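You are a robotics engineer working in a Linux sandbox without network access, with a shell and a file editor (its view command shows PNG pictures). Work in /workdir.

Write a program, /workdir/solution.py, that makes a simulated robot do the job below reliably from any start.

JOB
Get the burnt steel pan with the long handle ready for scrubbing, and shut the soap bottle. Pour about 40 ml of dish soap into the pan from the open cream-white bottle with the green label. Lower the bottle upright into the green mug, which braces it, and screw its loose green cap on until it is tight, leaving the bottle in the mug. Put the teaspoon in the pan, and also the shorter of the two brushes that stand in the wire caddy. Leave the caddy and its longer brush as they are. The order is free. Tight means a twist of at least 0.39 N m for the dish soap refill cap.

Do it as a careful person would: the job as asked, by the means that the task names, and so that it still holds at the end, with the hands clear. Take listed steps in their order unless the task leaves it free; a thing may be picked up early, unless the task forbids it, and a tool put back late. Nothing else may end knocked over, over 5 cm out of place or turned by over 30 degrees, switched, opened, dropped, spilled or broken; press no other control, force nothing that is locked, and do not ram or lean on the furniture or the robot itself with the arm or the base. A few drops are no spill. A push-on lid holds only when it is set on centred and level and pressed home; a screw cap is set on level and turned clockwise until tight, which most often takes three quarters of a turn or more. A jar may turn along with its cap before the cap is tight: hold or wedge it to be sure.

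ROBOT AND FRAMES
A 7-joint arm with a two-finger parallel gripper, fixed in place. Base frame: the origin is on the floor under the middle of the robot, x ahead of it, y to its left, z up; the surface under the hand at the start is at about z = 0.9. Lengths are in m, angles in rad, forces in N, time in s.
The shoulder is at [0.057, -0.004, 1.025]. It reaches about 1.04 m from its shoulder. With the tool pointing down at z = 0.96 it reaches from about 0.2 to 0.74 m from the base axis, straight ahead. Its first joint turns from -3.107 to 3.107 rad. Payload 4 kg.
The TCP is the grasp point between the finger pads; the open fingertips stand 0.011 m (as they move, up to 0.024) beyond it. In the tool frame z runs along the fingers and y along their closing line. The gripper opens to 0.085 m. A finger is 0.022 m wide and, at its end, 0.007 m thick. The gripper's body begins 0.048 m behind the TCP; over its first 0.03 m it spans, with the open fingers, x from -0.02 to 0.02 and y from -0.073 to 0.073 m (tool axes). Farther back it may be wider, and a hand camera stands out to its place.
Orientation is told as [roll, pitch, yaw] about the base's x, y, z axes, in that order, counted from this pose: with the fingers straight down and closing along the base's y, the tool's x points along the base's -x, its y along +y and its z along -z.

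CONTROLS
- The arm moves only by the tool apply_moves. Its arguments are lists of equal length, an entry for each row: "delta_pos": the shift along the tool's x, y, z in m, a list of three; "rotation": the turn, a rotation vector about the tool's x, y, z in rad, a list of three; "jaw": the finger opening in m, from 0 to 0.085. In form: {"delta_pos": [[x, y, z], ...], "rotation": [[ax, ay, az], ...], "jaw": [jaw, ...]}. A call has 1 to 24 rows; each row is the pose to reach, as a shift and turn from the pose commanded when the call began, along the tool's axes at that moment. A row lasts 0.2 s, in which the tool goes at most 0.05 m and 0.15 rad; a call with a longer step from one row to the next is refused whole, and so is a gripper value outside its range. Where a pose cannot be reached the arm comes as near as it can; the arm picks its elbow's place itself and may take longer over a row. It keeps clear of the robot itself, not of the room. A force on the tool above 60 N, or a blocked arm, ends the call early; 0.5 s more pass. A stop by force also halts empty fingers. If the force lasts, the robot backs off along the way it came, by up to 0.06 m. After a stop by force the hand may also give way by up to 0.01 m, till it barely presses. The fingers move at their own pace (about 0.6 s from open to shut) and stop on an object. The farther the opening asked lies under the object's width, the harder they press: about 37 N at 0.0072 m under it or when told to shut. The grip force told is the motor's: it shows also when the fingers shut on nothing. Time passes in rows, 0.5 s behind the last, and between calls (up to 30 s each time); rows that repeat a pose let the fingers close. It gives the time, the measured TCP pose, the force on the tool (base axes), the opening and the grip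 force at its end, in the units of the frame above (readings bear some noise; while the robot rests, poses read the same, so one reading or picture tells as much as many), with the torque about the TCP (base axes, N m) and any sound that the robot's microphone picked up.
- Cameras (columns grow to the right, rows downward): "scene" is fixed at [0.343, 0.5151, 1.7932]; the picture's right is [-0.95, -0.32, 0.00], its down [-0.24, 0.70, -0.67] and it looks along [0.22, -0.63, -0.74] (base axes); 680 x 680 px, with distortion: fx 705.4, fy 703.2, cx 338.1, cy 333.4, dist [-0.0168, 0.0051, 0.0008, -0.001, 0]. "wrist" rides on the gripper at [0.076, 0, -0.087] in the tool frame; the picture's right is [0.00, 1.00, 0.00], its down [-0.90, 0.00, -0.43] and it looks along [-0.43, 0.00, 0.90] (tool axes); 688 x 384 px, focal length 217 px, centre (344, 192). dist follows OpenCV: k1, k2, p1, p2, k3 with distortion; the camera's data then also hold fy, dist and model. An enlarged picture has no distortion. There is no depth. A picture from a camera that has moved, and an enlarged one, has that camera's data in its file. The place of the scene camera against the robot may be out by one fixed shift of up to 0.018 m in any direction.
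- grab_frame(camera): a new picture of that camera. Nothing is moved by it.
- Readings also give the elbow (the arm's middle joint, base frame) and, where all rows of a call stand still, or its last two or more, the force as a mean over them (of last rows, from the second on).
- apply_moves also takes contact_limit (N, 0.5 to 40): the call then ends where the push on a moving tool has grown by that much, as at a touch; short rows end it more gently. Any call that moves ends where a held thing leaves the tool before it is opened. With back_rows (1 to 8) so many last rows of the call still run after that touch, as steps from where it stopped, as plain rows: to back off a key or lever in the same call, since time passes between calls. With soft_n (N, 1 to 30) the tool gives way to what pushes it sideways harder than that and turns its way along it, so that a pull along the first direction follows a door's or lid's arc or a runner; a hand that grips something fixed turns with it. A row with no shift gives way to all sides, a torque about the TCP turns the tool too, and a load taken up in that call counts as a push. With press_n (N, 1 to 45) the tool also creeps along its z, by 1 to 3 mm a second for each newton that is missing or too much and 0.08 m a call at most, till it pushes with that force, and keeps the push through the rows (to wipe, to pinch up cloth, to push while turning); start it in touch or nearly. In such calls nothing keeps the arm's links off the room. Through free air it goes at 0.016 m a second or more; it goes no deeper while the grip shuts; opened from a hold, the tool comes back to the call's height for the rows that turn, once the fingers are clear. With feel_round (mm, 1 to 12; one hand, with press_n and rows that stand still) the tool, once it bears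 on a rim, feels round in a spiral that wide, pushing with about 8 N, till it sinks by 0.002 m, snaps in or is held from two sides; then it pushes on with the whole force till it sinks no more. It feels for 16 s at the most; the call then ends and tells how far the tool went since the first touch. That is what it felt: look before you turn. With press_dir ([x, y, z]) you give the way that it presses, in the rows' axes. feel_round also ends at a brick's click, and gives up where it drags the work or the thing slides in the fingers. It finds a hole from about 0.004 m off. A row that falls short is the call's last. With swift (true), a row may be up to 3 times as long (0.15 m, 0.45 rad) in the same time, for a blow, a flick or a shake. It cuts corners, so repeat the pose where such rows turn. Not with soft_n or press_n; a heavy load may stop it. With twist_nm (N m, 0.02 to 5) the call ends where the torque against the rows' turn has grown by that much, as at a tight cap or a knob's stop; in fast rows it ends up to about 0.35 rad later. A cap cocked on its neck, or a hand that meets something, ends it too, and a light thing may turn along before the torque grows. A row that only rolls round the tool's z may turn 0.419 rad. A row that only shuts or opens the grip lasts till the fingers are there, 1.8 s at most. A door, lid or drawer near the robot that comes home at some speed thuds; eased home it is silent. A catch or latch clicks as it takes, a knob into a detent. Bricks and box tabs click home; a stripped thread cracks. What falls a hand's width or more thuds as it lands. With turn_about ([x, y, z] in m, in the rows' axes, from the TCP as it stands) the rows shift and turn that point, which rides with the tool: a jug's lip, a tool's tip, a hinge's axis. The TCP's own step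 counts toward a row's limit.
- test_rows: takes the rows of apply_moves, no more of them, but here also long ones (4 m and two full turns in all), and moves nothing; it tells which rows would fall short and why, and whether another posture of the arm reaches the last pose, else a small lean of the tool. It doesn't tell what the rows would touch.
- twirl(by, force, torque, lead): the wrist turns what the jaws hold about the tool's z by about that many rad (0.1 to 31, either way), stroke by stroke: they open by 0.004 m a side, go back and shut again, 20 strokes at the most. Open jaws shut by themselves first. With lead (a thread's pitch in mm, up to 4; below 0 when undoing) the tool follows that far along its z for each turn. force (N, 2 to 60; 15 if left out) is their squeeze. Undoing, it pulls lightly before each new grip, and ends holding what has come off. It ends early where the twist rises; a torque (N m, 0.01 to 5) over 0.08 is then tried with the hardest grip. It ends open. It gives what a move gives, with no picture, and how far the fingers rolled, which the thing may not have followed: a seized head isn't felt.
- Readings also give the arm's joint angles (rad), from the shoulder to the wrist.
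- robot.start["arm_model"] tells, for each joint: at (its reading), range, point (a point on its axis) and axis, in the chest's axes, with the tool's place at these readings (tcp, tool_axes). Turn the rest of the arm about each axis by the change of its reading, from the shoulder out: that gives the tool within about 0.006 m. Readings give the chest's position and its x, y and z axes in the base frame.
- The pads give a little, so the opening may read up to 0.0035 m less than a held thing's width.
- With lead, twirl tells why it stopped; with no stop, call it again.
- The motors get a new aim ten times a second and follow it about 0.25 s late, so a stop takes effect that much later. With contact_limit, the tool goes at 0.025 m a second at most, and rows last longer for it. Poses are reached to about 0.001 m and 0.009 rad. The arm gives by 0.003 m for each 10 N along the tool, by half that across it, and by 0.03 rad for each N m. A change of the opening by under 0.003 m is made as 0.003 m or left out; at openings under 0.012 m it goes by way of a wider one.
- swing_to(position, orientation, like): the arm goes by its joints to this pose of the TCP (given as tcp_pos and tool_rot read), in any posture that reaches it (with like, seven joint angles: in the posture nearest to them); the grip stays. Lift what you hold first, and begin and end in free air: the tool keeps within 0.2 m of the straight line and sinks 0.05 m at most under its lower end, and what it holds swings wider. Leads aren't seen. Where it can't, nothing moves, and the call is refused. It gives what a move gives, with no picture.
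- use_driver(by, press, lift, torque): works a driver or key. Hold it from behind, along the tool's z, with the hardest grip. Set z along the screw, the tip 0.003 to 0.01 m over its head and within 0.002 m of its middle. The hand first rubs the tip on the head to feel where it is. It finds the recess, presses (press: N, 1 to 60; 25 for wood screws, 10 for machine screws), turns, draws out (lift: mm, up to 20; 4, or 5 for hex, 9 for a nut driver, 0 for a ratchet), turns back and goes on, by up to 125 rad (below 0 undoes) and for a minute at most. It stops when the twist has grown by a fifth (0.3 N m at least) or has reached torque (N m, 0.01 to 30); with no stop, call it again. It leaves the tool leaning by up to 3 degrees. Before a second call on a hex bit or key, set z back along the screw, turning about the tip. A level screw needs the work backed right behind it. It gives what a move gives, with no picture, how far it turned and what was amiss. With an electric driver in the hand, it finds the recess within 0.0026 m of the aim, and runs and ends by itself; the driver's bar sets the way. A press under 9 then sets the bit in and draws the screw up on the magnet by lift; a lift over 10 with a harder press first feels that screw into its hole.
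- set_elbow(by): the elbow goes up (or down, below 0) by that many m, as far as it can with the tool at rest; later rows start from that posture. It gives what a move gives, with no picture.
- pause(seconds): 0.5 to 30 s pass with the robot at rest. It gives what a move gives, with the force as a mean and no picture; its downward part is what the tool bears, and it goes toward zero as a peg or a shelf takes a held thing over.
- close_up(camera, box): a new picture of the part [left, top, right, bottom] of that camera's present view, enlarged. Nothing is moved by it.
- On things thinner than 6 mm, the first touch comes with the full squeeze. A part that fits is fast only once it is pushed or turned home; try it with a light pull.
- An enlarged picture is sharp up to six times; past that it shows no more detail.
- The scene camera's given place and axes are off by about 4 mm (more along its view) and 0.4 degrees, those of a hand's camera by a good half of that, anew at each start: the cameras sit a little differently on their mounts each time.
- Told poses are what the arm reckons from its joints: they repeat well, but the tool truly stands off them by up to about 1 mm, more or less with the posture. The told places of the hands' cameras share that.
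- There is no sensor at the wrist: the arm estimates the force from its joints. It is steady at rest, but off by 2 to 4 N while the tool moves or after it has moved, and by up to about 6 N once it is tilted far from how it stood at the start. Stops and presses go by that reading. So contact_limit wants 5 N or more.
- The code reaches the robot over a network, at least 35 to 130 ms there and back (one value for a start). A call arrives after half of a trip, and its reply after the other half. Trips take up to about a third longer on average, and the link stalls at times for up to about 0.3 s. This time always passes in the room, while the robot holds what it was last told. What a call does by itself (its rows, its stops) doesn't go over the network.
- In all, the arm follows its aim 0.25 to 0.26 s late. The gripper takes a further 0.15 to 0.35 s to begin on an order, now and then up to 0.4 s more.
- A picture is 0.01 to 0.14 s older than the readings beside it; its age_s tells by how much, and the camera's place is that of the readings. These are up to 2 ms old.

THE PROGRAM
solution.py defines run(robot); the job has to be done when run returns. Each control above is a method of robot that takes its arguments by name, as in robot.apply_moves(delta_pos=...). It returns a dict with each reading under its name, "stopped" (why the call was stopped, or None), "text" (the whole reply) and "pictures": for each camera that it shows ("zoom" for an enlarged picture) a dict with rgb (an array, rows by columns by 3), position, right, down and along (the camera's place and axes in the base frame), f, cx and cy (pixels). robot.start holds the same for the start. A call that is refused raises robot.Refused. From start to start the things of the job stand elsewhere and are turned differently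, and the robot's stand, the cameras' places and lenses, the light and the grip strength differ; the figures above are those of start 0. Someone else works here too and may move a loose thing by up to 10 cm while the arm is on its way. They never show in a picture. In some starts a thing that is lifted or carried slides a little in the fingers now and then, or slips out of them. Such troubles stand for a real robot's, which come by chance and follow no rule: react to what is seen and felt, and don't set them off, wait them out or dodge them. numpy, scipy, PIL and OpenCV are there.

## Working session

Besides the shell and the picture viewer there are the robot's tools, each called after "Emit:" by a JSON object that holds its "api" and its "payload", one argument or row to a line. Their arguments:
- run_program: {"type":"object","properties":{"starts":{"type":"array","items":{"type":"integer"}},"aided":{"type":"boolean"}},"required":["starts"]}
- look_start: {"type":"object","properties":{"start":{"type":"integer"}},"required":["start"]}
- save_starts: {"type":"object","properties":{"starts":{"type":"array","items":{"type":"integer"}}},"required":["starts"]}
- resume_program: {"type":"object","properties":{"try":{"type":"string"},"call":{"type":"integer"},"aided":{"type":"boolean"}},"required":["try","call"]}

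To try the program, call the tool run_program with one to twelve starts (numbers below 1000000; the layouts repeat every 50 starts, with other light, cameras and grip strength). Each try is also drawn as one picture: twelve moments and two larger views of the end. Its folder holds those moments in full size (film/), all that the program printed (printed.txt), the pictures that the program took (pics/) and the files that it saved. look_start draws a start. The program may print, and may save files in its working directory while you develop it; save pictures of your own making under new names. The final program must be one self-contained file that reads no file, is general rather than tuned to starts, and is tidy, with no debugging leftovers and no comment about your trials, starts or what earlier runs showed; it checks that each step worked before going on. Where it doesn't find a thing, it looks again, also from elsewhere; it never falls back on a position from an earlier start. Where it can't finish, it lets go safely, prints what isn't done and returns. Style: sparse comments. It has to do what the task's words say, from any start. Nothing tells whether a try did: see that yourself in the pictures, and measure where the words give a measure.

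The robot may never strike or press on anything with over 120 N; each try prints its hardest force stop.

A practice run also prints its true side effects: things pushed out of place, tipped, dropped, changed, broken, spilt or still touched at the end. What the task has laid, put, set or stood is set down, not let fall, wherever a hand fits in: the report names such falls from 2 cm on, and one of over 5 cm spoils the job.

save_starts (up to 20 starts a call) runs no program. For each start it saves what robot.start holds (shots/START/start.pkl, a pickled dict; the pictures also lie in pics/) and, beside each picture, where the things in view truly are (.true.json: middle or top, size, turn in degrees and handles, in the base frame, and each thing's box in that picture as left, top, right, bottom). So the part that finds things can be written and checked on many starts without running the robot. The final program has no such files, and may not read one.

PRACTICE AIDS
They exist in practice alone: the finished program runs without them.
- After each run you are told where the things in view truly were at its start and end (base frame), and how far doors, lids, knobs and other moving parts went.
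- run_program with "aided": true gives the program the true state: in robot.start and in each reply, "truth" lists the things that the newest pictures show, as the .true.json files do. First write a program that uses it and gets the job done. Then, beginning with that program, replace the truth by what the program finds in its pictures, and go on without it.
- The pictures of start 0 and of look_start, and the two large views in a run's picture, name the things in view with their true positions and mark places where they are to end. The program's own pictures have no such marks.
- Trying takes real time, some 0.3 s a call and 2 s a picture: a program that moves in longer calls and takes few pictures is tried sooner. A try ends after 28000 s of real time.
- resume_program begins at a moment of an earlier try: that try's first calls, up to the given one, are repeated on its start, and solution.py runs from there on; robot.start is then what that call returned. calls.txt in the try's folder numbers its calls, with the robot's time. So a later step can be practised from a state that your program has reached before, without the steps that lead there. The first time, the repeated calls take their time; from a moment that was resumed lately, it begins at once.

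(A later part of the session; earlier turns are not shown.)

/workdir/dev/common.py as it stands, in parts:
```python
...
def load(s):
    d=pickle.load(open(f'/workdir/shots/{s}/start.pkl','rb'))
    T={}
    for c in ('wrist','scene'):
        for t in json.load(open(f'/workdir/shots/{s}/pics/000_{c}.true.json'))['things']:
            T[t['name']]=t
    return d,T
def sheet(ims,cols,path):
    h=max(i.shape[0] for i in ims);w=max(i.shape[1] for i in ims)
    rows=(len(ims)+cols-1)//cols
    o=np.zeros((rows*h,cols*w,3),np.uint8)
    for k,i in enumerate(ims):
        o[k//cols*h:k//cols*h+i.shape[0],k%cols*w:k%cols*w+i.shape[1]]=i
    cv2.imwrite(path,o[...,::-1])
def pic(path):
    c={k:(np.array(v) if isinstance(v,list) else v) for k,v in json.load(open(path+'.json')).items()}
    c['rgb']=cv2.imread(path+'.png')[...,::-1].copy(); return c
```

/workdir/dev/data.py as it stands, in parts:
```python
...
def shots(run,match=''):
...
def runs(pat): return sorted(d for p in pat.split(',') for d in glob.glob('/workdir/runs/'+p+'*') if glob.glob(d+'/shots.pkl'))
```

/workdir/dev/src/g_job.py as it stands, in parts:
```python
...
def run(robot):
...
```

```bash
cd /workdir/dev; cat src/f_plan.py
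```

```text
class Hold:
    """Where the mouth of the held bottle is and how its axis runs, in the tool's axes."""

    SQUARE = tool_axes(0.0, BOTTLE_TILT).T @ UP

    def __init__(self, seen, axis):
        self.seen, self.mouth, self.axis = seen, seen * [1, 0, 1], unit(axis * [1, 0, 1])
        self.foot = self.mouth - BOTTLE_H * self.axis

    def slid(self, seen):
        """The hold after the bottle has sunk and swung about its centre of weight."""
        shift = seen - self.seen
        return Hold(seen, 0.11 * self.axis + shift - (shift @ self.axis) * self.axis)

    def spheres(self):
        edge = self.foot + 0.006 * self.axis + (BOTTLE_R - 0.006) * ring(8) @ turn_between(UP, self.axis).T
        return np.vstack([beads(self.foot + BOTTLE_R * self.axis, self.foot + SHOULDER_H * self.axis, BOTTLE_R, 6),
                          beads(self.mouth - 0.035 * self.axis, self.mouth - 0.01 * self.axis, 0.018, 2),
                          np.c_[edge, np.full(8, 0.007)]])

    def upright(self, foot, azimuth):
        R = tool_axes(azimuth, BOTTLE_TILT) @ turn_between(self.axis, self.SQUARE)
        return foot - R @ self.foot, R

    def tipped(self, spot, azimuth, side, angle):
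        """The bottle rolled to one side, with its lip as near to the spot as the pan's rim lets it come."""
        level = self.upright(spot, azimuth)[1]
        R = turn(-side * angle * heading(azimuth)) @ level
        body = min(BOTTLE_H * np.cos(angle), (0.075 + 0.0185 * np.cos(angle)) / np.tan(angle + 1e-6))
        height = max(spot[2] - COUNTER, PAN_H + 0.02 + 0.0185 * np.sin(angle) + body + 0.03 * np.cos(angle))
        lip = self.mouth + side * NECK_R * level.T @ heading(azimuth + np.pi / 2)
        return above(spot, height) - R @ lip, R


class Planner:
    """Picks the poses of each grasp and placement for things where they were last seen."""

    def __init__(self, arm, world):
        self.arm, self.world, self.radial = arm, world, arm.model.radial

    def bottle_grasp(self):
        foot = self.world.at["bottle"]
        grasp = foot + BOTTLE_GRIP_H * UP
        options = []
        for offset in np.arange(-2.0, 2.01, 0.2):
            azimuth = self.radial(foot) + offset
            R = tool_axes(azimuth, BOTTLE_TILT)
            ready = grasp - 0.08 * heading(azimuth) + 0.02 * UP
            q = self.arm.model.solve(ready, R)
            if q is not None:
                options.append((0.1 * abs(abs(offset) - 0.7) + 0.6 * (q[5] < 0),
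                                [(ready, R), (grasp, R), (above(grasp, BOTTLE_GRIP_H + CARRY_H), R)], None))
        braced = apart(foot, self.world.at["mug"]) < MUG_R
        return self.arm.choose(options, skip=("bottle", "mug") if braced else ("bottle",), jaw=OPEN)[0][:2]

    def carries(self, hold, goal, azimuth):
        """Ways to carry the upright bottle to above the goal, turning sooner or later on the way."""
        start, facing = self.arm.p + self.arm.R @ hold.foot, azimuth_of(self.arm.R[:, 2])
        first, last = wrap(facing - self.radial(start)), wrap(azimuth - self.radial(goal))
        for gone, turned in ((0.5, 0.5), (0.15, 0.65), (0.9, 0.15)):
            half = above(start + gone * (goal - start), CARRY_H)
            yield [hold.upright(half, self.radial(half) + first + turned * (last - first)),
                   hold.upright(above(goal, CARRY_H), azimuth)]

    def pour(self, hold, steepest):
        """The way to the pan, and the lip's spot, the azimuth and the side to pour with."""
        pan = self.world.at["pan"]
        now = wrap(azimuth_of(self.arm.R[:, 2]) - self.radial(self.arm.p))
        options = []
        for offset, side, shy in itertools.product(np.arange(-1.2, 1.21, 0.2), (-1, 1), (0.0, 0.5, 1.0)):
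            azimuth = self.radial(pan) + offset
            spot = (above(pan, 0.155 + 0.045 * shy) - 0.02 * shy * heading(azimuth)
                    - side * (0.012 + 0.014 * shy) * heading(azimuth + np.pi / 2))
            roll = [hold.tipped(spot, azimuth, side, angle) for angle in np.linspace(0, steepest, 13)]
            if self.arm.room(roll[::-4], ("bottle",))[0] > 0.003:
                options += [(0.05 * abs(offset - now) + 0.01 * k + 0.25 * shy, way + roll, (spot, azimuth, side))
                            for k, way in enumerate(self.carries(hold, spot, azimuth))]
        poses, label = self.arm.choose(options, skip=("bottle",), onward=True, enough=0.022)
        return poses[:2], label

    def stand(self, hold, place):
        """The way to above the place where the bottle is to stand, and the azimuth there."""
        options = []
        for offset in np.arange(-2.1, 2.11, 0.3):
            azimuth = self.radial(place) + offset
            p, R = hold.upright(place, azimuth)
            down = [(p, R), (p - 0.07 * heading(azimuth) + 0.035 * UP, R)]
            options += [(0.1 * abs(abs(offset) - 1.3) + 0.01 * k, way + down, azimuth)
                        for k, way in enumerate(self.carries(hold, place, azimuth))]
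        poses, azimuth = self.arm.choose(options, skip=("bottle", "mug", "counter", "cap", "spoon"), onward=True)
        return poses[:2], azimuth

    def cap_grasp(self):
        cap = self.world.at["cap"]
        options = []
        for offset in np.arange(-2.4, 2.41, 0.3):
            for tilt in (0.0, 0.2, -0.2, 0.4, -0.4, 0.6):
                R = tool_axes(self.radial(cap) + offset, tilt)
                grasp = cap + (0.0105 + 0.005 * abs(tilt)) * UP - (0.0165 - 0.008 * abs(tilt)) * R[:, 2]
                options.append((0.03 * abs(offset) + 0.8 * abs(tilt), [(grasp - 0.06 * R[:, 2], R), (grasp, R)], None))
        return self.arm.choose(options, skip=("cap", "counter"), jaw=CAP_JAW, enough=0.02)[0]

    def over_neck(self, level, point, jaw):
        """The tool's axes from which a point of the tool can be turned clockwise on the bottle's mouth."""
        mouth = self.world.at["bottle"] + BOTTLE_H * UP
        options = []
        for offset in np.arange(-3.0, 3.01, 0.3):
            start = self.radial(mouth) + offset - azimuth_of(level[:, 0])
            turns = [turn(UP * (start - angle)) @ level for angle in np.linspace(0, STROKE, 6)]
            poses = [(mouth + 0.055 * UP - turns[0] @ point, turns[0])] + [(mouth - R @ point, R) for R in turns]
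            options.append((0.1 * abs(offset - STROKE / 2), poses, turns[0]))
        return self.arm.choose(options, skip=("bottle",), jaw=jaw)[1]

    def rod_grasp(self, name, point, way, jaw):
        """Across a rod that lies on the counter, by preference with the camera on the side that way points to."""
        options = []
        for flip in (0.0, np.pi):
            for tilt in (0.0, 0.2, -0.2, 0.4):
                for lean in (0.0, 0.2, -0.2):
                    R = turn(lean * heading(way)) @ tool_axes(way + flip, tilt)
                    lift = 0.0015 + 0.011 * abs(np.sin(tilt)) + (0.007 + jaw / 2) * abs(np.sin(lean))
                    grasp = above(point, lift) + 0.01 * heading(way + flip) - fingertip(0.0) * R[:, 2]
                    options.append((0.08 * flip + 0.8 * abs(tilt) + 0.2 * (tilt < 0) + 3.0 * abs(lean),
                                    [(grasp - 0.07 * R[:, 2], R), (grasp, R)], None))
        return self.arm.choose(options, skip=(name, "counter"), jaw=jaw, enough=0.02)[0]

    def lay(self, end, along, slope, aside, jaw):
        """Poses that stand a held rod's end on the pan's floor, with the rod sloping up toward the far rim."""
        pan = self.world.at["pan"]
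        options = []
        for offset in np.arange(-0.9, 0.91, 0.15):
            azimuth = self.radial(pan) + offset
            for steeper, share in ((0.0, 1.0), (0.1, 1.0), (0.0, 0.5), (0.2, 1.0), (0.2, 0.3)):
                R = tool_axes(azimuth, slope + steeper) @ turn_between(along, np.array([1.0, 0.0, 0.0]))
                spot = above(pan, PAN_FLOOR) - np.sqrt(0.047 ** 2 - (share * aside) ** 2) * heading(azimuth)
                p = spot + share * aside * heading(azimuth + np.pi / 2) - R @ end
                options.append((0.15 * abs(offset) + 2.0 * steeper + 0.6 * (1 - share), [(p + 0.09 * UP, R), (p, R)], None))
        return self.arm.choose(options, skip=("counter",), jaw=jaw, enough=0.015)[0]
```

```bash
cd /workdir/dev; cat src/g_job.py; cat stub.py rec.py data.py common.py
```

```text
class Job:
    def __init__(self, robot):
        self.world = World()
        self.arm = Arm(robot, self.world)
        self.eyes = Eyes(robot, self.arm, self.world)
        self.plan = Planner(self.arm, self.world)
        self.held = self.source = self.hold = self.full = None
        self.poured, self.eagerness = 0.0, 6.0

    def close_in(self, name, ready, grasp, stages):
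        """Goes from the ready pose to the grasp, as long as the thing is seen to stay where it was."""
        arm, world = self.arm, self.world
        planned = world.at[name]
        for share in np.arange(1, stages + 1) / stages:
            if not self.eyes.check(name, 0.007):
                return False
            p = ready[0] + share * (grasp[0] - ready[0]) + (world.at[name] - planned) * [1, 1, 0]
            if arm.feel(p, grasp[1], limit=12.0, step=0.005):
                return False
        arm.settle(p, grasp[1])
        return self.eyes.check(name, 0.007)

    def take(self, name, plan, jaw, width, stages=1):
        arm = self.arm
        for _ in range(4):
            arm.grip(OPEN)
            self.eyes.find(name)
            ready, grasp = plan()
            arm.grip(jaw)
            arm.travel(*ready)
            if self.close_in(name, ready, grasp, stages):
                arm.grip(0.0)
                if abs(arm.width - width) < 0.004:
                    self.held, self.source = name, self.world.at[name]
                    return
                arm.grip(jaw)
            arm.go(*ready, step=0.02)
        raise Trouble(f"the {name} could not be gripped")

    def lift(self, poses, step=0.015):
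        width = self.arm.width
        if not self.arm.trace(poses, step=step) or self.arm.width < width - 0.004:
            raise Trouble(f"the {self.held} did not come up with the hand")
        self.world.at.pop(self.held, None)

    def release(self, jaw):
        self.arm.grip(jaw)
        self.held = self.arm.load = None

    def take_bottle(self):
        """Grips the standing bottle and reads how much has been poured from it."""
        self.take("bottle", self.plan.bottle_grasp, OPEN, 2 * BOTTLE_R, stages=3)
        seen, view = self.eyes.held_mouth((BOTTLE_H - BOTTLE_GRIP_H) * Hold.SQUARE)
        self.hold = Hold(seen, self.arm.R.T @ UP)
        self.arm.load = self.hold.spheres()
        volume = self.gauge(seen, view)
        if volume is None:
            raise Trouble("the soap in the bottle is not seen")
        self.full = self.full or volume
        self.poured = self.full - volume
        say("standing", round(volume, 1), round(self.poured, 1))

    def gauge(self, seen, view):
        level = soap_level(view, self.arm.p + self.arm.R @ seen, self.arm.R @ self.hold.axis)
        return level and millilitres(level)

    def regard_bottle(self):
        """Whether the bottle has kept its place in the fingers, and the millilitres in it."""
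        seen, view = self.eyes.held_mouth(self.hold.seen)
        steady = np.linalg.norm(seen - self.hold.seen) < 0.002
        log("held", (1000 * (seen - self.hold.seen)).round(1))
        if not steady:
            self.hold = self.hold.slid(seen)
            self.arm.load = self.hold.spheres()
        return steady, self.gauge(seen, view)

    def carry(self, poses, name, radius):
        """Carries the bottle along the poses; False where a last look on the way shows that the goal has moved."""
        arm, world = self.arm, self.world
        path = through([(arm.p, arm.R)] + poses, 0.025, 0.09)
        planned = world.at[name]
        rim = planned + SIGHTS[name][0] * UP + radius * ring(16)
        shares = np.array([self.eyes.in_sight(rim, *pose) for pose in path])
        last = np.flatnonzero(shares >= min(0.7, shares.max()))[-1]
        arm.move(path[:last + 1])
        if self.eyes.moved(name):
            return False
        arm.move(path[last:])
        return True

    def tip(self, stance, wanted):
        """Holds the bottle over its brim for as long as the wanted millilitres need; gives the excess and the time."""
        arm, volume = self.arm, self.full - self.poured
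        excess = optimize.brentq(lambda x: outflow(x, 3.9) - wanted, 1, 300)
        angle = brim_angle(volume - excess + self.eagerness)
        arm.move([self.hold.tipped(*stance, brim_angle(volume) - short) for short in (0.15, 0.06, 0.0)])
        arm.go(*self.hold.tipped(*stance, angle))
        excess = volume - capacity(np.arccos((arm.R @ self.hold.axis)[2]))
        seconds = 0.9 + 0.2 * np.arange(20)
        count = int(np.abs(outflow(excess + self.eagerness, seconds) - wanted).argmin())
        arm.rows([(arm.p, arm.R)] * count + [self.hold.tipped(*stance, angle - 0.1 * k) for k in range(1, 6)])
        self.poured += outflow(excess + self.eagerness, seconds[count])
        arm.move([self.hold.tipped(*stance, a) for a in np.linspace(angle - 0.5, 0, 11)])
        arm.wait(1.0)
        return excess, seconds[count]

    def lacking(self):
        rest = DOSE + FILM - self.poured
        return rest if rest > 3.5 else 0.0

    def pour(self):
        """Pours dose by dose; False where the reading is in doubt or the bottle needs a new grip."""
        first = self.hold
        for _ in range(7):
            if not self.lacking():
                return True
            poured = self.poured
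            brim = brim_angle(self.full - poured)
            way, stance = self.plan.pour(self.hold, brim + 0.12)
            self.arm.move(way, step=0.025, swivel=0.09)
            before = self.regard_bottle()[1]
            if np.linalg.norm(self.hold.seen - first.seen) > 0.015:
                break
            if not self.carry([self.hold.tipped(*stance, a) for a in np.linspace(0, brim - 0.25, 15)], "pan", PAN_R):
                self.arm.move([way[-1]], step=0.025, swivel=0.09)
                continue
            excess, seconds = self.tip(stance, min(self.lacking(), 34.0))
            steady, after = self.regard_bottle()
            say("dose", stance[2], round(excess), round(seconds, 1), round(self.poured - poured), before and round(before, 1), after and round(after, 1), steady)
            if not (steady and before and after):
                break
            self.poured = poured + before - after
            self.eagerness = optimize.brentq(lambda x: outflow(x, seconds) - max(before - after, 2.0), 1, 500) - excess
        return False

    def lower_bottle(self, place, azimuth):
        """Lowers the bottle till it stands, trying round about where it meets the mug's rim, and lets go."""
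        arm = self.arm
        for ahead, aside in ((0, 0), (1, 0), (-1, 0), (0, 1), (0, -1), (2, 0), (-2, 0)):
            self.regard_bottle()
            spot = place + 0.004 * turn(azimuth * UP) @ [ahead, aside, 0]
            over = self.hold.upright(above(spot, MUG_H + 0.01), azimuth)
            arm.settle(*over)
            arm.feel(*self.hold.upright(above(spot, -0.004), azimuth), limit=7.0, step=0.005)
            log("foot", (arm.p + arm.R @ self.hold.foot).round(4), arm.stopped)
            if (arm.p + arm.R @ self.hold.foot)[2] < COUNTER + 0.03:
                return self.leave_bottle(np.r_[spot[:2], place[2]])
            arm.go(*over, step=0.01)
        raise Trouble("the bottle does not go down")

    def leave_bottle(self, foot):
        arm = self.arm
        self.release(OPEN)
        self.world.at["bottle"] = foot
        arm.go(arm.p - 0.07 * heading(azimuth_of(arm.R[:, 2])) + 0.035 * UP, step=0.02)

    def stand_in_mug(self):
        for _ in range(3):
            place = above(self.world.at["mug"], MUG_FLOOR)
            way, azimuth = self.plan.stand(self.hold, place)
            if self.carry(way, "mug", MUG_R):
                return self.lower_bottle(place, azimuth)
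        raise Trouble("the mug does not stay in its place")

    def soap(self):
        for _ in range(6):
            self.eyes.find("pan")
            self.take_bottle()
            sure = True
            if self.lacking() or apart(self.source, self.world.at["mug"]) > 0.01:
                self.lift([(above(self.arm.p, BOTTLE_GRIP_H + CARRY_H), self.arm.R)])
                sure = self.pour()
                self.stand_in_mug()
            else:
                self.leave_bottle(self.source)
            if not self.eyes.bottle_in_mug():
                self.eyes.find("mug")
            elif sure:
                return
        raise Trouble("the dose could not be measured out")

    def spin(self, centre, angle, pace, **options):
        """Turns the hand clockwise about an upright axis."""
        arm = self.arm
        count = int(np.ceil(angle / pace))
        turns = [turn(-UP * angle * k / count) for k in range(1, count + 1)]
        arm.rows([(centre + T @ (arm.p - centre), T @ arm.R) for T in turns], **options)

    def set_cap(self):
        arm, world = self.arm, self.world
        self.eyes.find("bottle")
        self.take("cap", self.plan.cap_grasp, CAP_JAW, 2 * CAP_R)
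        level, under = arm.R, arm.R.T @ (world.at["cap"] - arm.p) * [1, 0, 1]
        under = self.eyes.held_cap(under)
        self.lift([(arm.p - 0.05 * arm.R[:, 2], arm.R)])
        arm.load = np.array([[*(under + level.T @ UP * CAP_H / 2), CAP_R + 0.002]])
        R = self.plan.over_neck(level, under, CAP_JAW)
        for _ in range(4):
            arm.travel(world.at["bottle"] + (BOTTLE_H + 0.055) * UP - R @ under, R)
            if not self.eyes.check("bottle", 0.007):
                continue
            mouth = world.at["bottle"] + BOTTLE_H * UP
            arm.move([(mouth + 0.012 * UP - R @ under, R)], step=0.02)
            under = self.eyes.held_cap(under)
            arm.settle(mouth + 0.005 * UP - R @ under, R)
            arm.feel(mouth - 0.018 * UP - R @ under, R, step=0.002)
            say("cap on", (1000 * (arm.p + arm.R @ under - mouth)).round(1), bool(arm.stopped))
            if (arm.p + arm.R @ under - mouth)[2] < -0.005:
                break
            arm.go(arm.p + 0.05 * UP, step=0.02)
        else:
            raise Trouble("the cap does not go on the neck")
        self.spin(mouth, STROKE, 0.2, press_n=15, press_dir=(-arm.R.T @ UP).tolist())
        self.release(CAP_JAW)
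        arm.go(arm.p + 0.045 * UP)

    def tighten(self):
        """Turns the cap under the fingertips, whose push also keeps the bottle from turning in the mug."""
        arm, world = self.arm, self.world
        R = self.plan.over_neck(tool_axes(0.0), np.array([0.0, 0.0, 0.03]), CAP_JAW)
        for _ in range(5):
            arm.travel(world.at["bottle"] + (BOTTLE_H + 0.076) * UP, R)
            if not self.eyes.cap_on_bottle():
                raise Trouble("the cap is not on the bottle")
            top = world.at["bottle"] + (BOTTLE_H + 0.006) * UP
            arm.grip(0.024)
            arm.settle(top + 0.031 * UP, R)
            arm.feel(top + 0.015 * UP, R, step=0.002)
            arm.rows([(arm.p, arm.R)] * 8, press_n=45)
            twists, heights, tight = [], [], False
            while len(twists) < 20 and not tight:
                self.spin(top, STROKE / 20, 0.05, press_n=45)
                twists.append(arm.torque[2])
                heights.append(arm.p[2])
                log("twist", arm.torque[2], arm.force.round(1), (arm.p - top).round(4))
                tight = len(twists) > 3 and min(twists[-4:]) > 0.33
            arm.go(arm.p + 0.045 * UP, step=0.01) or arm.go(top + 0.07 * UP)
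            if tight:
                say("twists", np.round(twists[-7:], 2))
                return
        raise Trouble("the cap does not get tight")

    def lay(self, end, along, slope, aside, jaw):
        arm = self.arm
        for _ in range(3):
            (over, R), (p, _) = self.plan.lay(end, along, slope, aside, jaw)
            arm.travel(over, R)
            if not self.eyes.moved("pan"):
                break
        arm.move([(p + 0.025 * UP, R)], step=0.02)
        arm.feel(p - 0.003 * UP, R, limit=5.0)
        log("laid", (arm.p - p).round(4), arm.stopped, arm.width)
        self.release(jaw)
        arm.go(arm.p - 0.09 * arm.R[:, 2], step=0.015)
        arm.grip(OPEN)
        self.eyes.find("pan")

    def spoon(self):
        arm, world = self.arm, self.world

        def grasp():
            return self.plan.rod_grasp("spoon", world.at["spoon"], world.facing["spoon"] + np.pi, SPOON_JAW)

        self.take("spoon", grasp, SPOON_JAW, 0.007)
        middle, along = arm.R.T @ (above(self.source, 0.005) - arm.p), arm.R.T @ heading(world.facing["spoon"])
        along = unit(along * [1, 0, 1]) * np.sign(along[0])
        end = middle * [1, 0, 1] - SPOON_L / 2 * along
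        self.lift([(arm.p + 0.05 * UP, arm.R)])
        arm.load = beads(end + 0.01 * along, end + 0.10 * along, 0.008, 8)
        self.lay(end, along, 0.6, -0.022, 0.022)

    def brush(self):
        arm, world = self.arm, self.world
        facing = azimuth_of(world.inward)
        for offset, back, height, tilt in ((0.5, 0.2, 0.25, 1.35), (0.0, 0.17, 0.18, 1.5)):
            R = tool_axes(facing + offset, tilt)
            arm.travel(above(world.at["caddy"], height) - back * heading(facing + offset) - R @ EYE, R)
            self.eyes.measure("caddy", self.eyes.close_up(above(world.at["caddy"], 0.15), 0.1))
        handle = above(world.at["caddy"], BRUSH_GRIP_H)
        axis = unit(turn(facing * UP) @ [-0.03, 0.078, 1.0])
        R = tool_axes(facing, 1.5, -0.075)
        p = handle - 0.007 * R[:, 2]
        arm.grip(BRUSH_JAW)
        arm.move([(p - 0.07 * R[:, 2], R)])
        self.eyes.measure("caddy", self.eyes.close_up(handle, 0.05))
        arm.feel(p, R, limit=10.0, step=0.005)
        arm.settle(p, R)
        arm.grip(0.024)
        arm.grip(0.0)
        self.held = "brush"
        self.lift([(p + 0.03 * axis, R), (p + 0.066 * axis - 0.006 * world.inward, turn(-0.06 * heading(facing + np.pi / 2)) @ R)], step=0.005)
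        self.eyes.frame("wrist")
        arm.move([(arm.p - 0.12 * world.inward + 0.04 * UP, arm.R)], step=0.02)
        along = R.T @ axis
        end = np.array([0, 0, 0.007 + BRUSH_R * 0.8]) - BRUSH_FOOT * along
        arm.load = np.vstack([beads([0, 0, 0.007] - 0.07 * along, [0, 0, 0.007] + 0.02 * along, BRUSH_R, 8), [[0.055, 0, 0, 0.026]]])
        self.lay(end, along, 0.5, 0.01, 0.035)

    def let_go(self):
        arm = self.arm
        if self.held and arm.width < 0.003:
            self.world.at[self.held] = above(arm.p)
            self.release(OPEN)
        self.eyes.frame("wrist")
        self.eyes.frame("scene")


def run(robot):
    job = Job(robot)
    for step in (job.eyes.survey, job.eyes.calibrate, job.soap, job.set_cap, job.tighten, job.spoon, job.brush):
        for _ in range(2):
            try:
                step()
                break
            except Trouble as trouble:
                say("TROUBLE", step.__name__, trouble, job.arm.stopped)
                job.let_go()
                if job.held:
                    return

def true_world(T):
    g=lambda n:np.array(T[n]['centre']);y=lambda n:np.radians(T[n]['yaw'])
    at={};facing={};inward=None
    for n,o in (('bottle',0),('mug',0.019),('pan',0.075),('spoon',0),('cap',0)):
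        if n in T: at[n]=above(g(n)-o*heading(y(n)));facing[n]=y(n)
    at['bottle'][2]=T['bottle']['centre'][2]-0.095
    if 'brush' in T:
        inward=heading(y('brush')-np.radians(130));at['caddy']=above(g('brush')+0.01*inward-0.006*np.cross(UP,inward))
    return at,facing,inward
def locate_all(self,views):
    self.world.at,self.world.facing,self.world.inward=true_world(REC.T)
def measure(self,name,view):
    at,facing,_=true_world(REC.T);self.world.at[name]=at[name]
    if name in facing: self.world.facing[name]=facing[name]
    return True
def moved(self,name):
    b=self.world.at[name];self.glance(name);self.frame('scene');self.measure(name,None)
    return apart(b,self.world.at[name])>0.006
def bottle_in_mug(self):
    self.close_up(self.world.at['bottle']+0.1*UP,0.12);self.measure('bottle',None);self.measure('mug',None)
    return apart(self.world.at['bottle'],self.world.at['mug'])<0.01
def held_cap(self,under):
    a=self.arm;self.close_up(a.p+a.R@under+CAP_H*UP,0.03,False)
    return a.R.T@(np.array(REC.T['cap']['centre'])-0.009*UP-a.p)*[1,0,1]
def cap_on_bottle(self):
    self.close_up(self.world.at['bottle']+0.196*UP,0.04);self.measure('bottle',None);return REC.T['cap']['centre'][2]>1.05
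for f in (locate_all,measure,moved,bottle_in_mug,held_cap,cap_on_bottle): setattr(Eyes,f.__name__,f)


import pickle, sys, traceback
NAMES={'bottle':'dish soap refill bottle','pan':'burnt milk pan','mug':'used mug','spoon':'used teaspoon','brush':'coconut fibre pot brush','cap':'dish soap refill cap','long':'wooden dish brush','wire':'wire sink caddy'}
REC=None
def log(*a):
    REC.lines.append('  '+' '.join(str(x) for x in a))
def say(*a):
    log(*a);print(*a)
class Rec:
    def __init__(s,robot):
        s.r=robot;s.start=robot.start;s.Refused=robot.Refused;s.T={};s.n=0;s.lines=[];s.shots=[];s.take('start',{},robot.start)
    def take(s,name,kw,o):
        if 'tcp_pos' in o: s.last=o
        f=sys._getframe();tags=[]
        while f:
            n=f.f_code.co_name
            if n not in ('take','call','run','rows','trace','<listcomp>','run0') and f.f_code.co_filename==s.take.__code__.co_filename:
                tags.append(n+(':'+f.f_locals['name'] if isinstance(f.f_locals.get('name'),str) else ''))
            f=f.f_back
        tag='/'.join(tags[::-1]);ch=[];seen=[]
        for t in o.get('truth') or []:
            for k,v in NAMES.items():
                if t['name']==v:
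                    old=s.T.get(k);s.T[k]=t;seen.append(k)
                    if not old or old['centre']!=t['centre'] or old['yaw']!=t['yaw'] or old['tilt']!=t['tilt']:
                        ch.append('%s%s y%d t%d'%(k,t['centre'],t['yaw'],t['tilt']))
                    if old and np.linalg.norm(np.subtract(old['centre'],t['centre']))>0.012 and s.last['finger_force']<1 and 'lay' not in tag:
                        print('JUMP',s.n,tag,k,old['centre'],t['centre'],t['tilt'])
        s.lines.append('%d %.1f %s %s p%s w%.4f F%s %s %s %s'%(s.n,o.get('t',0),name,tag,o.get('tcp_pos'),o.get('gripper_width',0),o.get('force'),o.get('stopped') or '',o.get('sound') or '',' '.join(ch)))
        for c in o.get('pictures') or {}:
            s.shots.append(dict(n=s.n,cam=c,of=kw.get('camera',c),tag=tag,T=dict(s.T),seen=seen,**{k:s.last.get(k) for k in ('tcp_pos','tool_rot','joint angles','gripper_width')}))
    def __getattr__(s,name):
        def call(**kw):
            s.n+=1
            try: o=getattr(s.r,name)(**kw)
            except s.Refused as e:
                s.lines.append('%d REFUSED %s %s'%(s.n,name,e));s.n-=1;raise
            s.take(name,kw,o);return o
        return call
run0=run
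def run(robot):
    global REC
    REC=Rec(robot)
    try: run0(REC)
    except Exception: log(traceback.format_exc());print(traceback.format_exc()[-200:])
    open('log.txt','w').write('\n'.join(REC.lines)+'\n');pickle.dump((REC.shots,{k:v for k,v in robot.start.items() if k!='pictures'}),open('shots.pkl','wb'))
import glob,sys,time
from common import *
exec(''.join(open(f).read() for f in sorted(glob.glob('/workdir/dev/src/[a-g]_*.py'))))
exec(open('/workdir/dev/stub.py').read().split('def locate_all')[0])
class Shot: pass
def shots(run,match=''):
    run=glob.glob('/workdir/runs/'+run)[0] if not run.startswith('/') else run
    S,start=pickle.load(open(run+'/shots.pkl','rb'))
    class Rb: pass
    Rb.start=start;W=World();a=Arm(Rb,W)
    F=sorted(glob.glob(run+'/pics/*.png'))[-len(S):]
    for s,f in zip(S,F):
        assert s['cam'] in f
        if not __import__('re').search(match,s['tag']): continue
        o=Shot();o.__dict__.update(s);o.run=run.split('/')[-1]
        a.note(dict(start,**{k:s[k] for k in ('tcp_pos','tool_rot','joint angles','gripper_width')}))
        o.p,o.R,o.q,o.arm=a.p,a.R,a.q,a;o.cover=a.body(a.p,a.R,a.q)
        o.pic=pic(f[:-4]);o.file=f;o.at,o.facing,o.inward=true_world(s['T'])
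        yield o
def draw(v,pts,im=None,col=(255,0,0),r=0):
    im=(255*(v.rgb/255.)**0.7).astype(np.uint8) if im is None else im
    for u in v.project(np.reshape(pts,(-1,3))): cv2.circle(im,tuple(np.round(np.clip(u,-99,2000)).astype(int).tolist()),r,col,-1 if r<3 else 1)
    return im
def runs(pat): return sorted(d for p in pat.split(',') for d in glob.glob('/workdir/runs/'+p+'*') if glob.glob(d+'/shots.pkl'))
import pickle, json, numpy as np, cv2
def load(s):
    d=pickle.load(open(f'/workdir/shots/{s}/start.pkl','rb'))
    T={}
    for c in ('wrist','scene'):
        for t in json.load(open(f'/workdir/shots/{s}/pics/000_{c}.true.json'))['things']:
            T[t['name']]=t
    return d,T
def sheet(ims,cols,path):
    h=max(i.shape[0] for i in ims);w=max(i.shape[1] for i in ims)
    rows=(len(ims)+cols-1)//cols
    o=np.zeros((rows*h,cols*w,3),np.uint8)
    for k,i in enumerate(ims):
        o[k//cols*h:k//cols*h+i.shape[0],k%cols*w:k%cols*w+i.shape[1]]=i
    cv2.imwrite(path,o[...,::-1])
def pic(path):
    c={k:(np.array(v) if isinstance(v,list) else v) for k,v in json.load(open(path+'.json')).items()}
    c['rgb']=cv2.imread(path+'.png')[...,::-1].copy(); return c
```

```bash
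cd /workdir/dev; ls /workdir/runs | tr '\n' ' '; cat sh.py; cat > l.py <<'E'
from data import *
for s in shots(sys.argv[1],sys.argv[2] if len(sys.argv)>2 else ''): print(s.n,s.cam,s.tag,s.file.split('/')[-1])
E
python l.py '025_start3'; cat /workdir/start0/pics/000_scene.json; python - <<'E'
import json
for t in json.load(open('/workdir/shots/0/pics/000_scene.true.json'))['things']: print(t)
E
```

```text
004_start4 005_start4 006_start4 007_start4 008_start4 009_start4 010_start4 011_start4 012_start4 013_start4 014_start4 015_start4 016_start4 017_start0 017_start35 018_start1 019_start1 020_start1 020_start17 021_start1 021_start17 022_start17 023_start1 024_start1 025_start14 025_start22 025_start28 025_start3 025_start33 025_start35 025_start40 025_start7 import sys,cv2
from common import *
cols=int(sys.argv[1]); sc=float(sys.argv[2])
ims=[cv2.resize(cv2.imread(f)[...,::-1],None,fx=sc,fy=sc,interpolation=cv2.INTER_AREA) for f in sys.argv[3:]]
sheet(ims,cols,'/workdir/view/a.png')
0 scene __init__ 000_scene.png
0 wrist __init__ 000_wrist.png
2 wrist survey/outlook/frame 003_wrist.png
4 wrist survey/outlook/frame 005_wrist.png
9 wrist survey/outlook/frame 014_wrist.png
11 wrist survey/outlook/frame 017_wrist.png
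12 scene survey/frame 018_scene.png
14 zoom calibrate/glance:mug/close_up 020_zoom.png
18 zoom calibrate/glance:mug/close_up 028_zoom.png
20 zoom calibrate/glance:mug/close_up 031_zoom.png
22 zoom soap/find:pan/check:pan/glance:pan/close_up 033_zoom.png
24 zoom soap/take_bottle/find:bottle/check:bottle/glance:bottle/close_up 036_zoom.png
26 zoom soap/take_bottle/close_in:bottle/check:bottle/glance:bottle/close_up 038_zoom.png
28 zoom soap/take_bottle/close_in:bottle/check:bottle/glance:bottle/close_up 041_zoom.png
30 zoom soap/take_bottle/close_in:bottle/check:bottle/glance:bottle/close_up 043_zoom.png
32 zoom soap/take_bottle/close_in:bottle/check:bottle/glance:bottle/close_up 045_zoom.png
34 zoom soap/take_bottle/held_mouth/close_up 048_zoom.png
37 zoom soap/pour/regard_bottle/held_mouth/close_up 052_zoom.png
39 zoom soap/pour/carry:pan/moved:pan/glance:pan/close_up 054_zoom.png
40 scene soap/pour/carry:pan/moved:pan/frame 055_scene.png
47 zoom soap/pour/regard_bottle/held_mouth/close_up 063_zoom.png
49 zoom soap/pour/regard_bottle/held_mouth/close_up 066_zoom.png
51 zoom soap/pour/carry:pan/moved:pan/glance:pan/close_up 068_zoom.png
52 scene soap/pour/carry:pan/moved:pan/frame 069_scene.png
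59 zoom soap/pour/regard_bottle/held_mouth/close_up 077_zoom.png
61 zoom soap/stand_in_mug/carry:mug/moved:mug/glance:mug/close_up 080_zoom.png
62 scene soap/stand_in_mug/carry:mug/moved:mug/frame 081_scene.png
64 zoom soap/stand_in_mug/lower_bottle/regard_bottle/held_mouth/close_up 083_zoom.png
69 zoom soap/bottle_in_mug/close_up 089_zoom.png
75 zoom set_cap/find:bottle/check:bottle/glance:bottle/close_up 099_zoom.png
77 zoom set_cap/find:cap/check:cap/glance:cap/close_up 102_zoom.png
80 zoom set_cap/close_in:cap/check:cap/glance:cap/close_up 105_zoom.png
82 zoom set_cap/close_in:cap/check:cap/glance:cap/close_up 108_zoom.png
84 zoom set_cap/held_cap/close_up 110_zoom.png
87 zoom set_cap/check:bottle/glance:bottle/close_up 114_zoom.png
89 zoom set_cap/held_cap/close_up 116_zoom.png
98 zoom tighten/cap_on_bottle/close_up 127_zoom.png
127 zoom tighten/cap_on_bottle/close_up 160_zoom.png
155 zoom tighten/cap_on_bottle/close_up 191_zoom.png
169 zoom spoon/find:spoon/check:spoon/glance:spoon/close_up 206_zoom.png
172 zoom spoon/close_in:spoon/check:spoon/glance:spoon/close_up 209_zoom.png
174 zoom spoon/close_in:spoon/check:spoon/glance:spoon/close_up 212_zoom.png
179 zoom spoon/lay/moved:pan/glance:pan/close_up 217_zoom.png
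180 scene spoon/lay/moved:pan/frame 218_scene.png
187 zoom spoon/lay/find:pan/check:pan/glance:pan/close_up 225_zoom.png
191 zoom brush/close_up 230_zoom.png
194 zoom brush/close_up 233_zoom.png
197 zoom brush/close_up 237_zoom.png
203 wrist brush/frame 243_wrist.png
207 zoom brush/lay/moved:pan/glance:pan/close_up 248_zoom.png
208 scene brush/lay/moved:pan/frame 249_scene.png
215 zoom brush/lay/find:pan/check:pan/glance:pan/close_up 256_zoom.png
{"position": [0.343, 0.5151, 1.7932], "right": [-0.9465, -0.3227, 0.0], "down": [-0.2404, 0.705, -0.6673], "along": [0.2153, -0.6316, -0.7448], "f": 705.4, "cx": 338.1, "cy": 333.4, "fy": 703.2, "dist": [-0.0168, 0.0051, 0.0008, -0.001, 0], "model": "radial", "age_s": 0.119}{'name': 'dish soap refill bottle', 'centre': [0.472, -0.226, 0.995], 'size': [0.066, 0.066, 0.19], 'yaw': 100.0, 'tilt': 0, 'foot_top_z': [0.9, 1.09], 'box': [385, 274, 433, 379]}
{'name': 'burnt milk pan', 'centre': [0.763, -0.175, 0.949], 'size': [0.288, 0.145, 0.098], 'yaw': 90.0, 'tilt': 0, 'foot_top_z': [0.9, 0.998], 'handles': [[0.76, -0.09, 0.976]], 'box': [178, 256, 288, 374]}
{'name': 'used mug', 'centre': [0.291, -0.138, 0.947], 'size': [0.116, 0.078, 0.095], 'yaw': -135.0, 'tilt': 0, 'foot_top_z': [0.9, 0.995], 'handles': [[0.253, -0.175, 0.955]], 'box': [469, 381, 546, 461]}
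{'name': 'used teaspoon', 'centre': [0.587, -0.284, 0.907], 'size': [0.14, 0.029, 0.014], 'yaw': -101.0, 'tilt': 0, 'foot_top_z': [0.9, 0.914], 'handles': [[0.591, -0.265, 0.907]], 'box': [328, 293, 372, 348]}
{'name': 'coconut fibre pot brush', 'centre': [0.762, 0.135, 1.004], 'size': [0.06, 0.063, 0.164], 'yaw': 130.0, 'tilt': 5, 'foot_top_z': [0.919, 1.089], 'box': [88, 419, 138, 484]}
{'name': 'dish soap refill cap', 'centre': [0.48, -0.15, 0.909], 'size': [0.037, 0.037, 0.018], 'yaw': -90.0, 'tilt': 0, 'foot_top_z': [0.9, 0.917], 'box': [375, 382, 399, 407]}
{'name': 'greasy dinner plate', 'centre': [0.575, -0.52, 0.912], 'size': [0.27, 0.266, 0.025], 'yaw': -90.0, 'tilt': 0, 'foot_top_z': [0.9, 0.925], 'box': [325, 188, 466, 279]}
```

```bash
cd /workdir/dev; cat > sv.py <<'E'
from data import *
# sv.py runs regex cols scale [maxn]
ims=[]
for r in runs(sys.argv[1]):
    for s in shots(r,sys.argv[2]):
        if len(sys.argv)>5 and s.cam not in sys.argv[5]: continue
        im=s.pic['rgb'];sc=float(sys.argv[4])*(384/680 if s.cam=='scene' and len(sys.argv)<=5 else 1)
        im=cv2.resize(im,None,fx=sc,fy=sc,interpolation=cv2.INTER_AREA);cv2.putText(im,'%s %d'%(s.run[4:],s.n),(3,12),0,0.4,(255,255,0));ims.append(im)
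sheet(ims,int(sys.argv[3]),'/workdir/view/a.png');print(len(ims))
E
python sv.py 025_start35,025_start22 'survey' 3 0.9
```

```text
10
```

View /workdir/view/a.png

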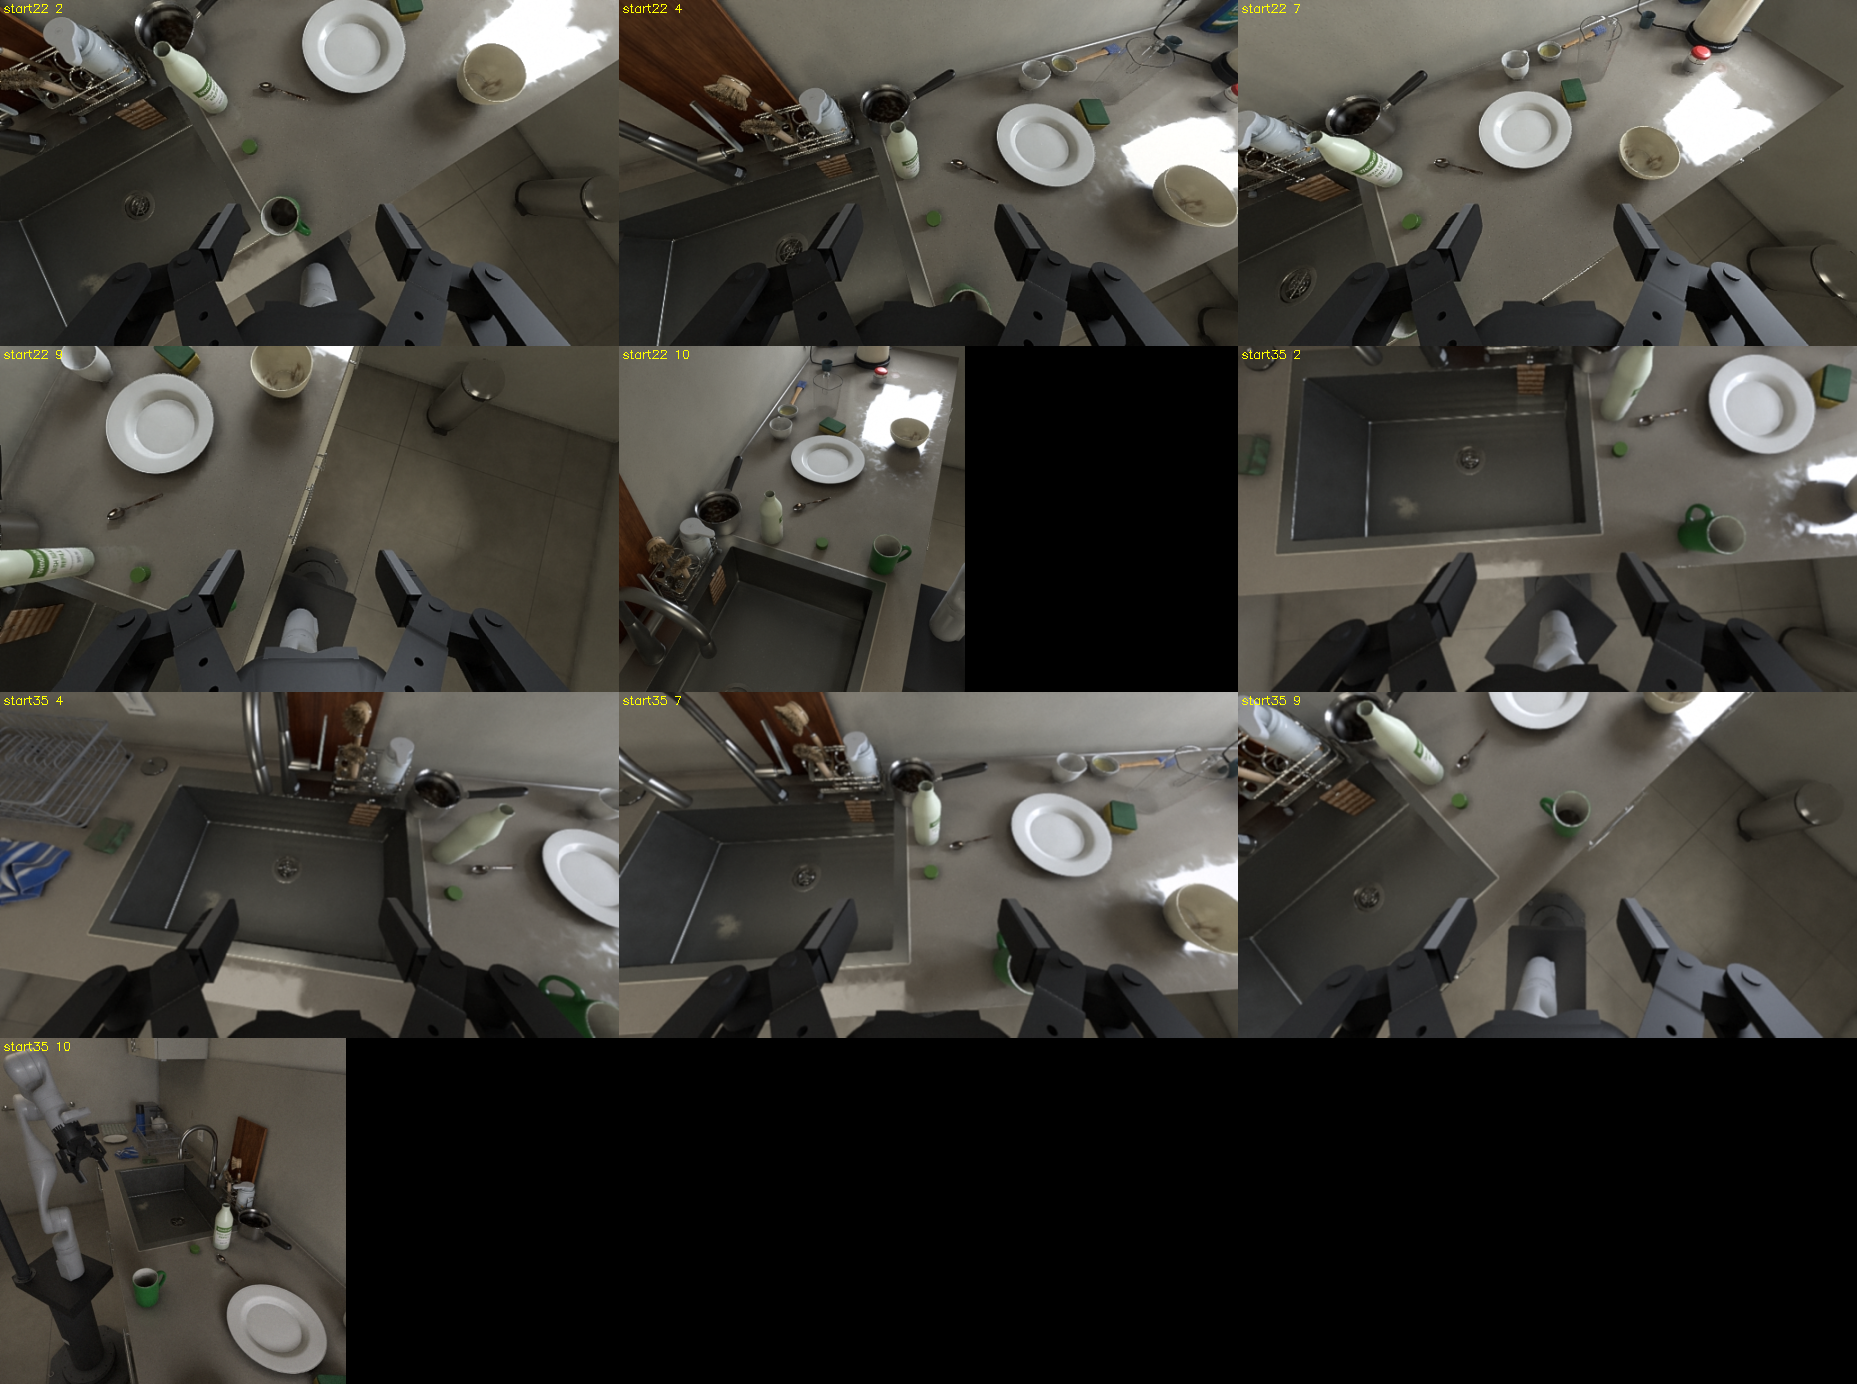

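```bash
cd /workdir/dev; python sv.py 025_start35,025_start22,025_start3,025_start40 'calibrate|soap/find:pan' 6 0.46
```

```text
31
```

View /workdir/view/a.png

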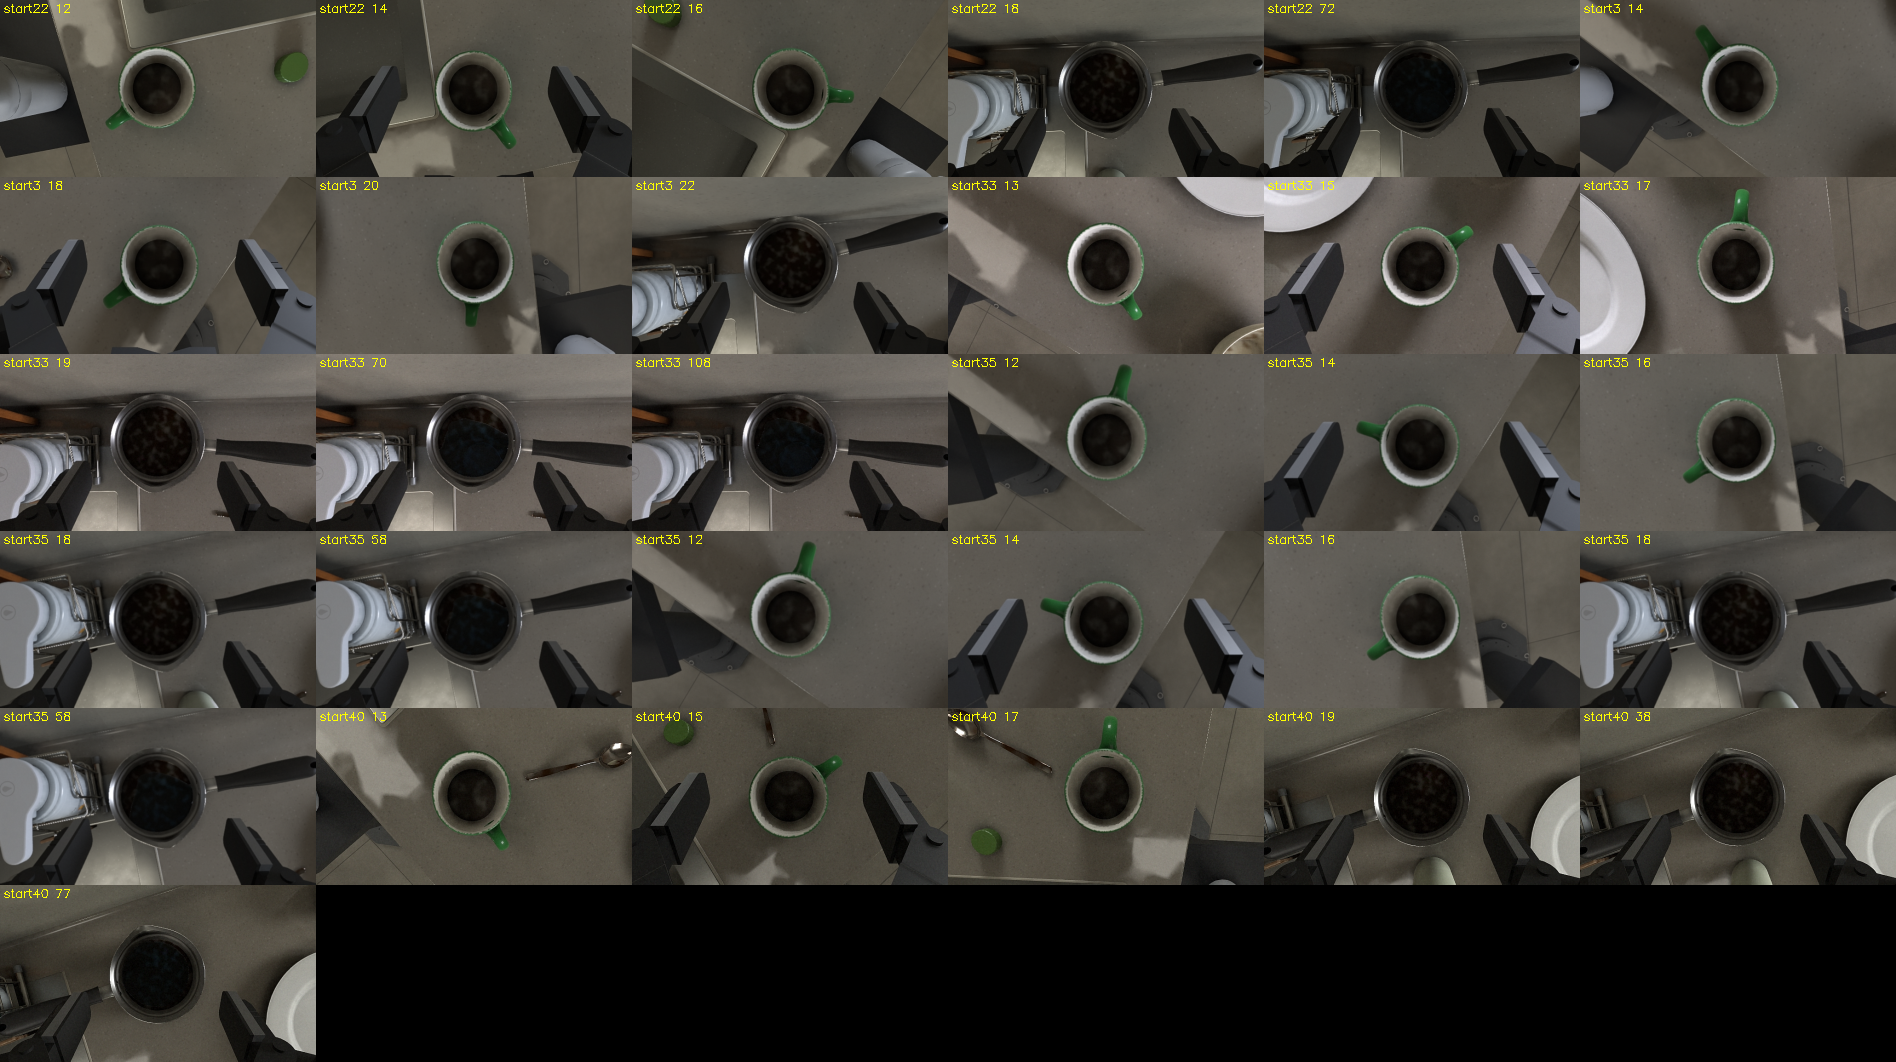

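```bash
cd /workdir/dev; sed -i "s#glob.glob('/workdir/runs/'+p+'\*')#glob.glob('/workdir/runs/'+p+('*' if 'start' not in p else ''))#" data.py; python sv.py 025_start28 'take_bottle|moved|bottle_in|set_cap|tighten|spoon|brush' 7 0.4
```

```text
35
```

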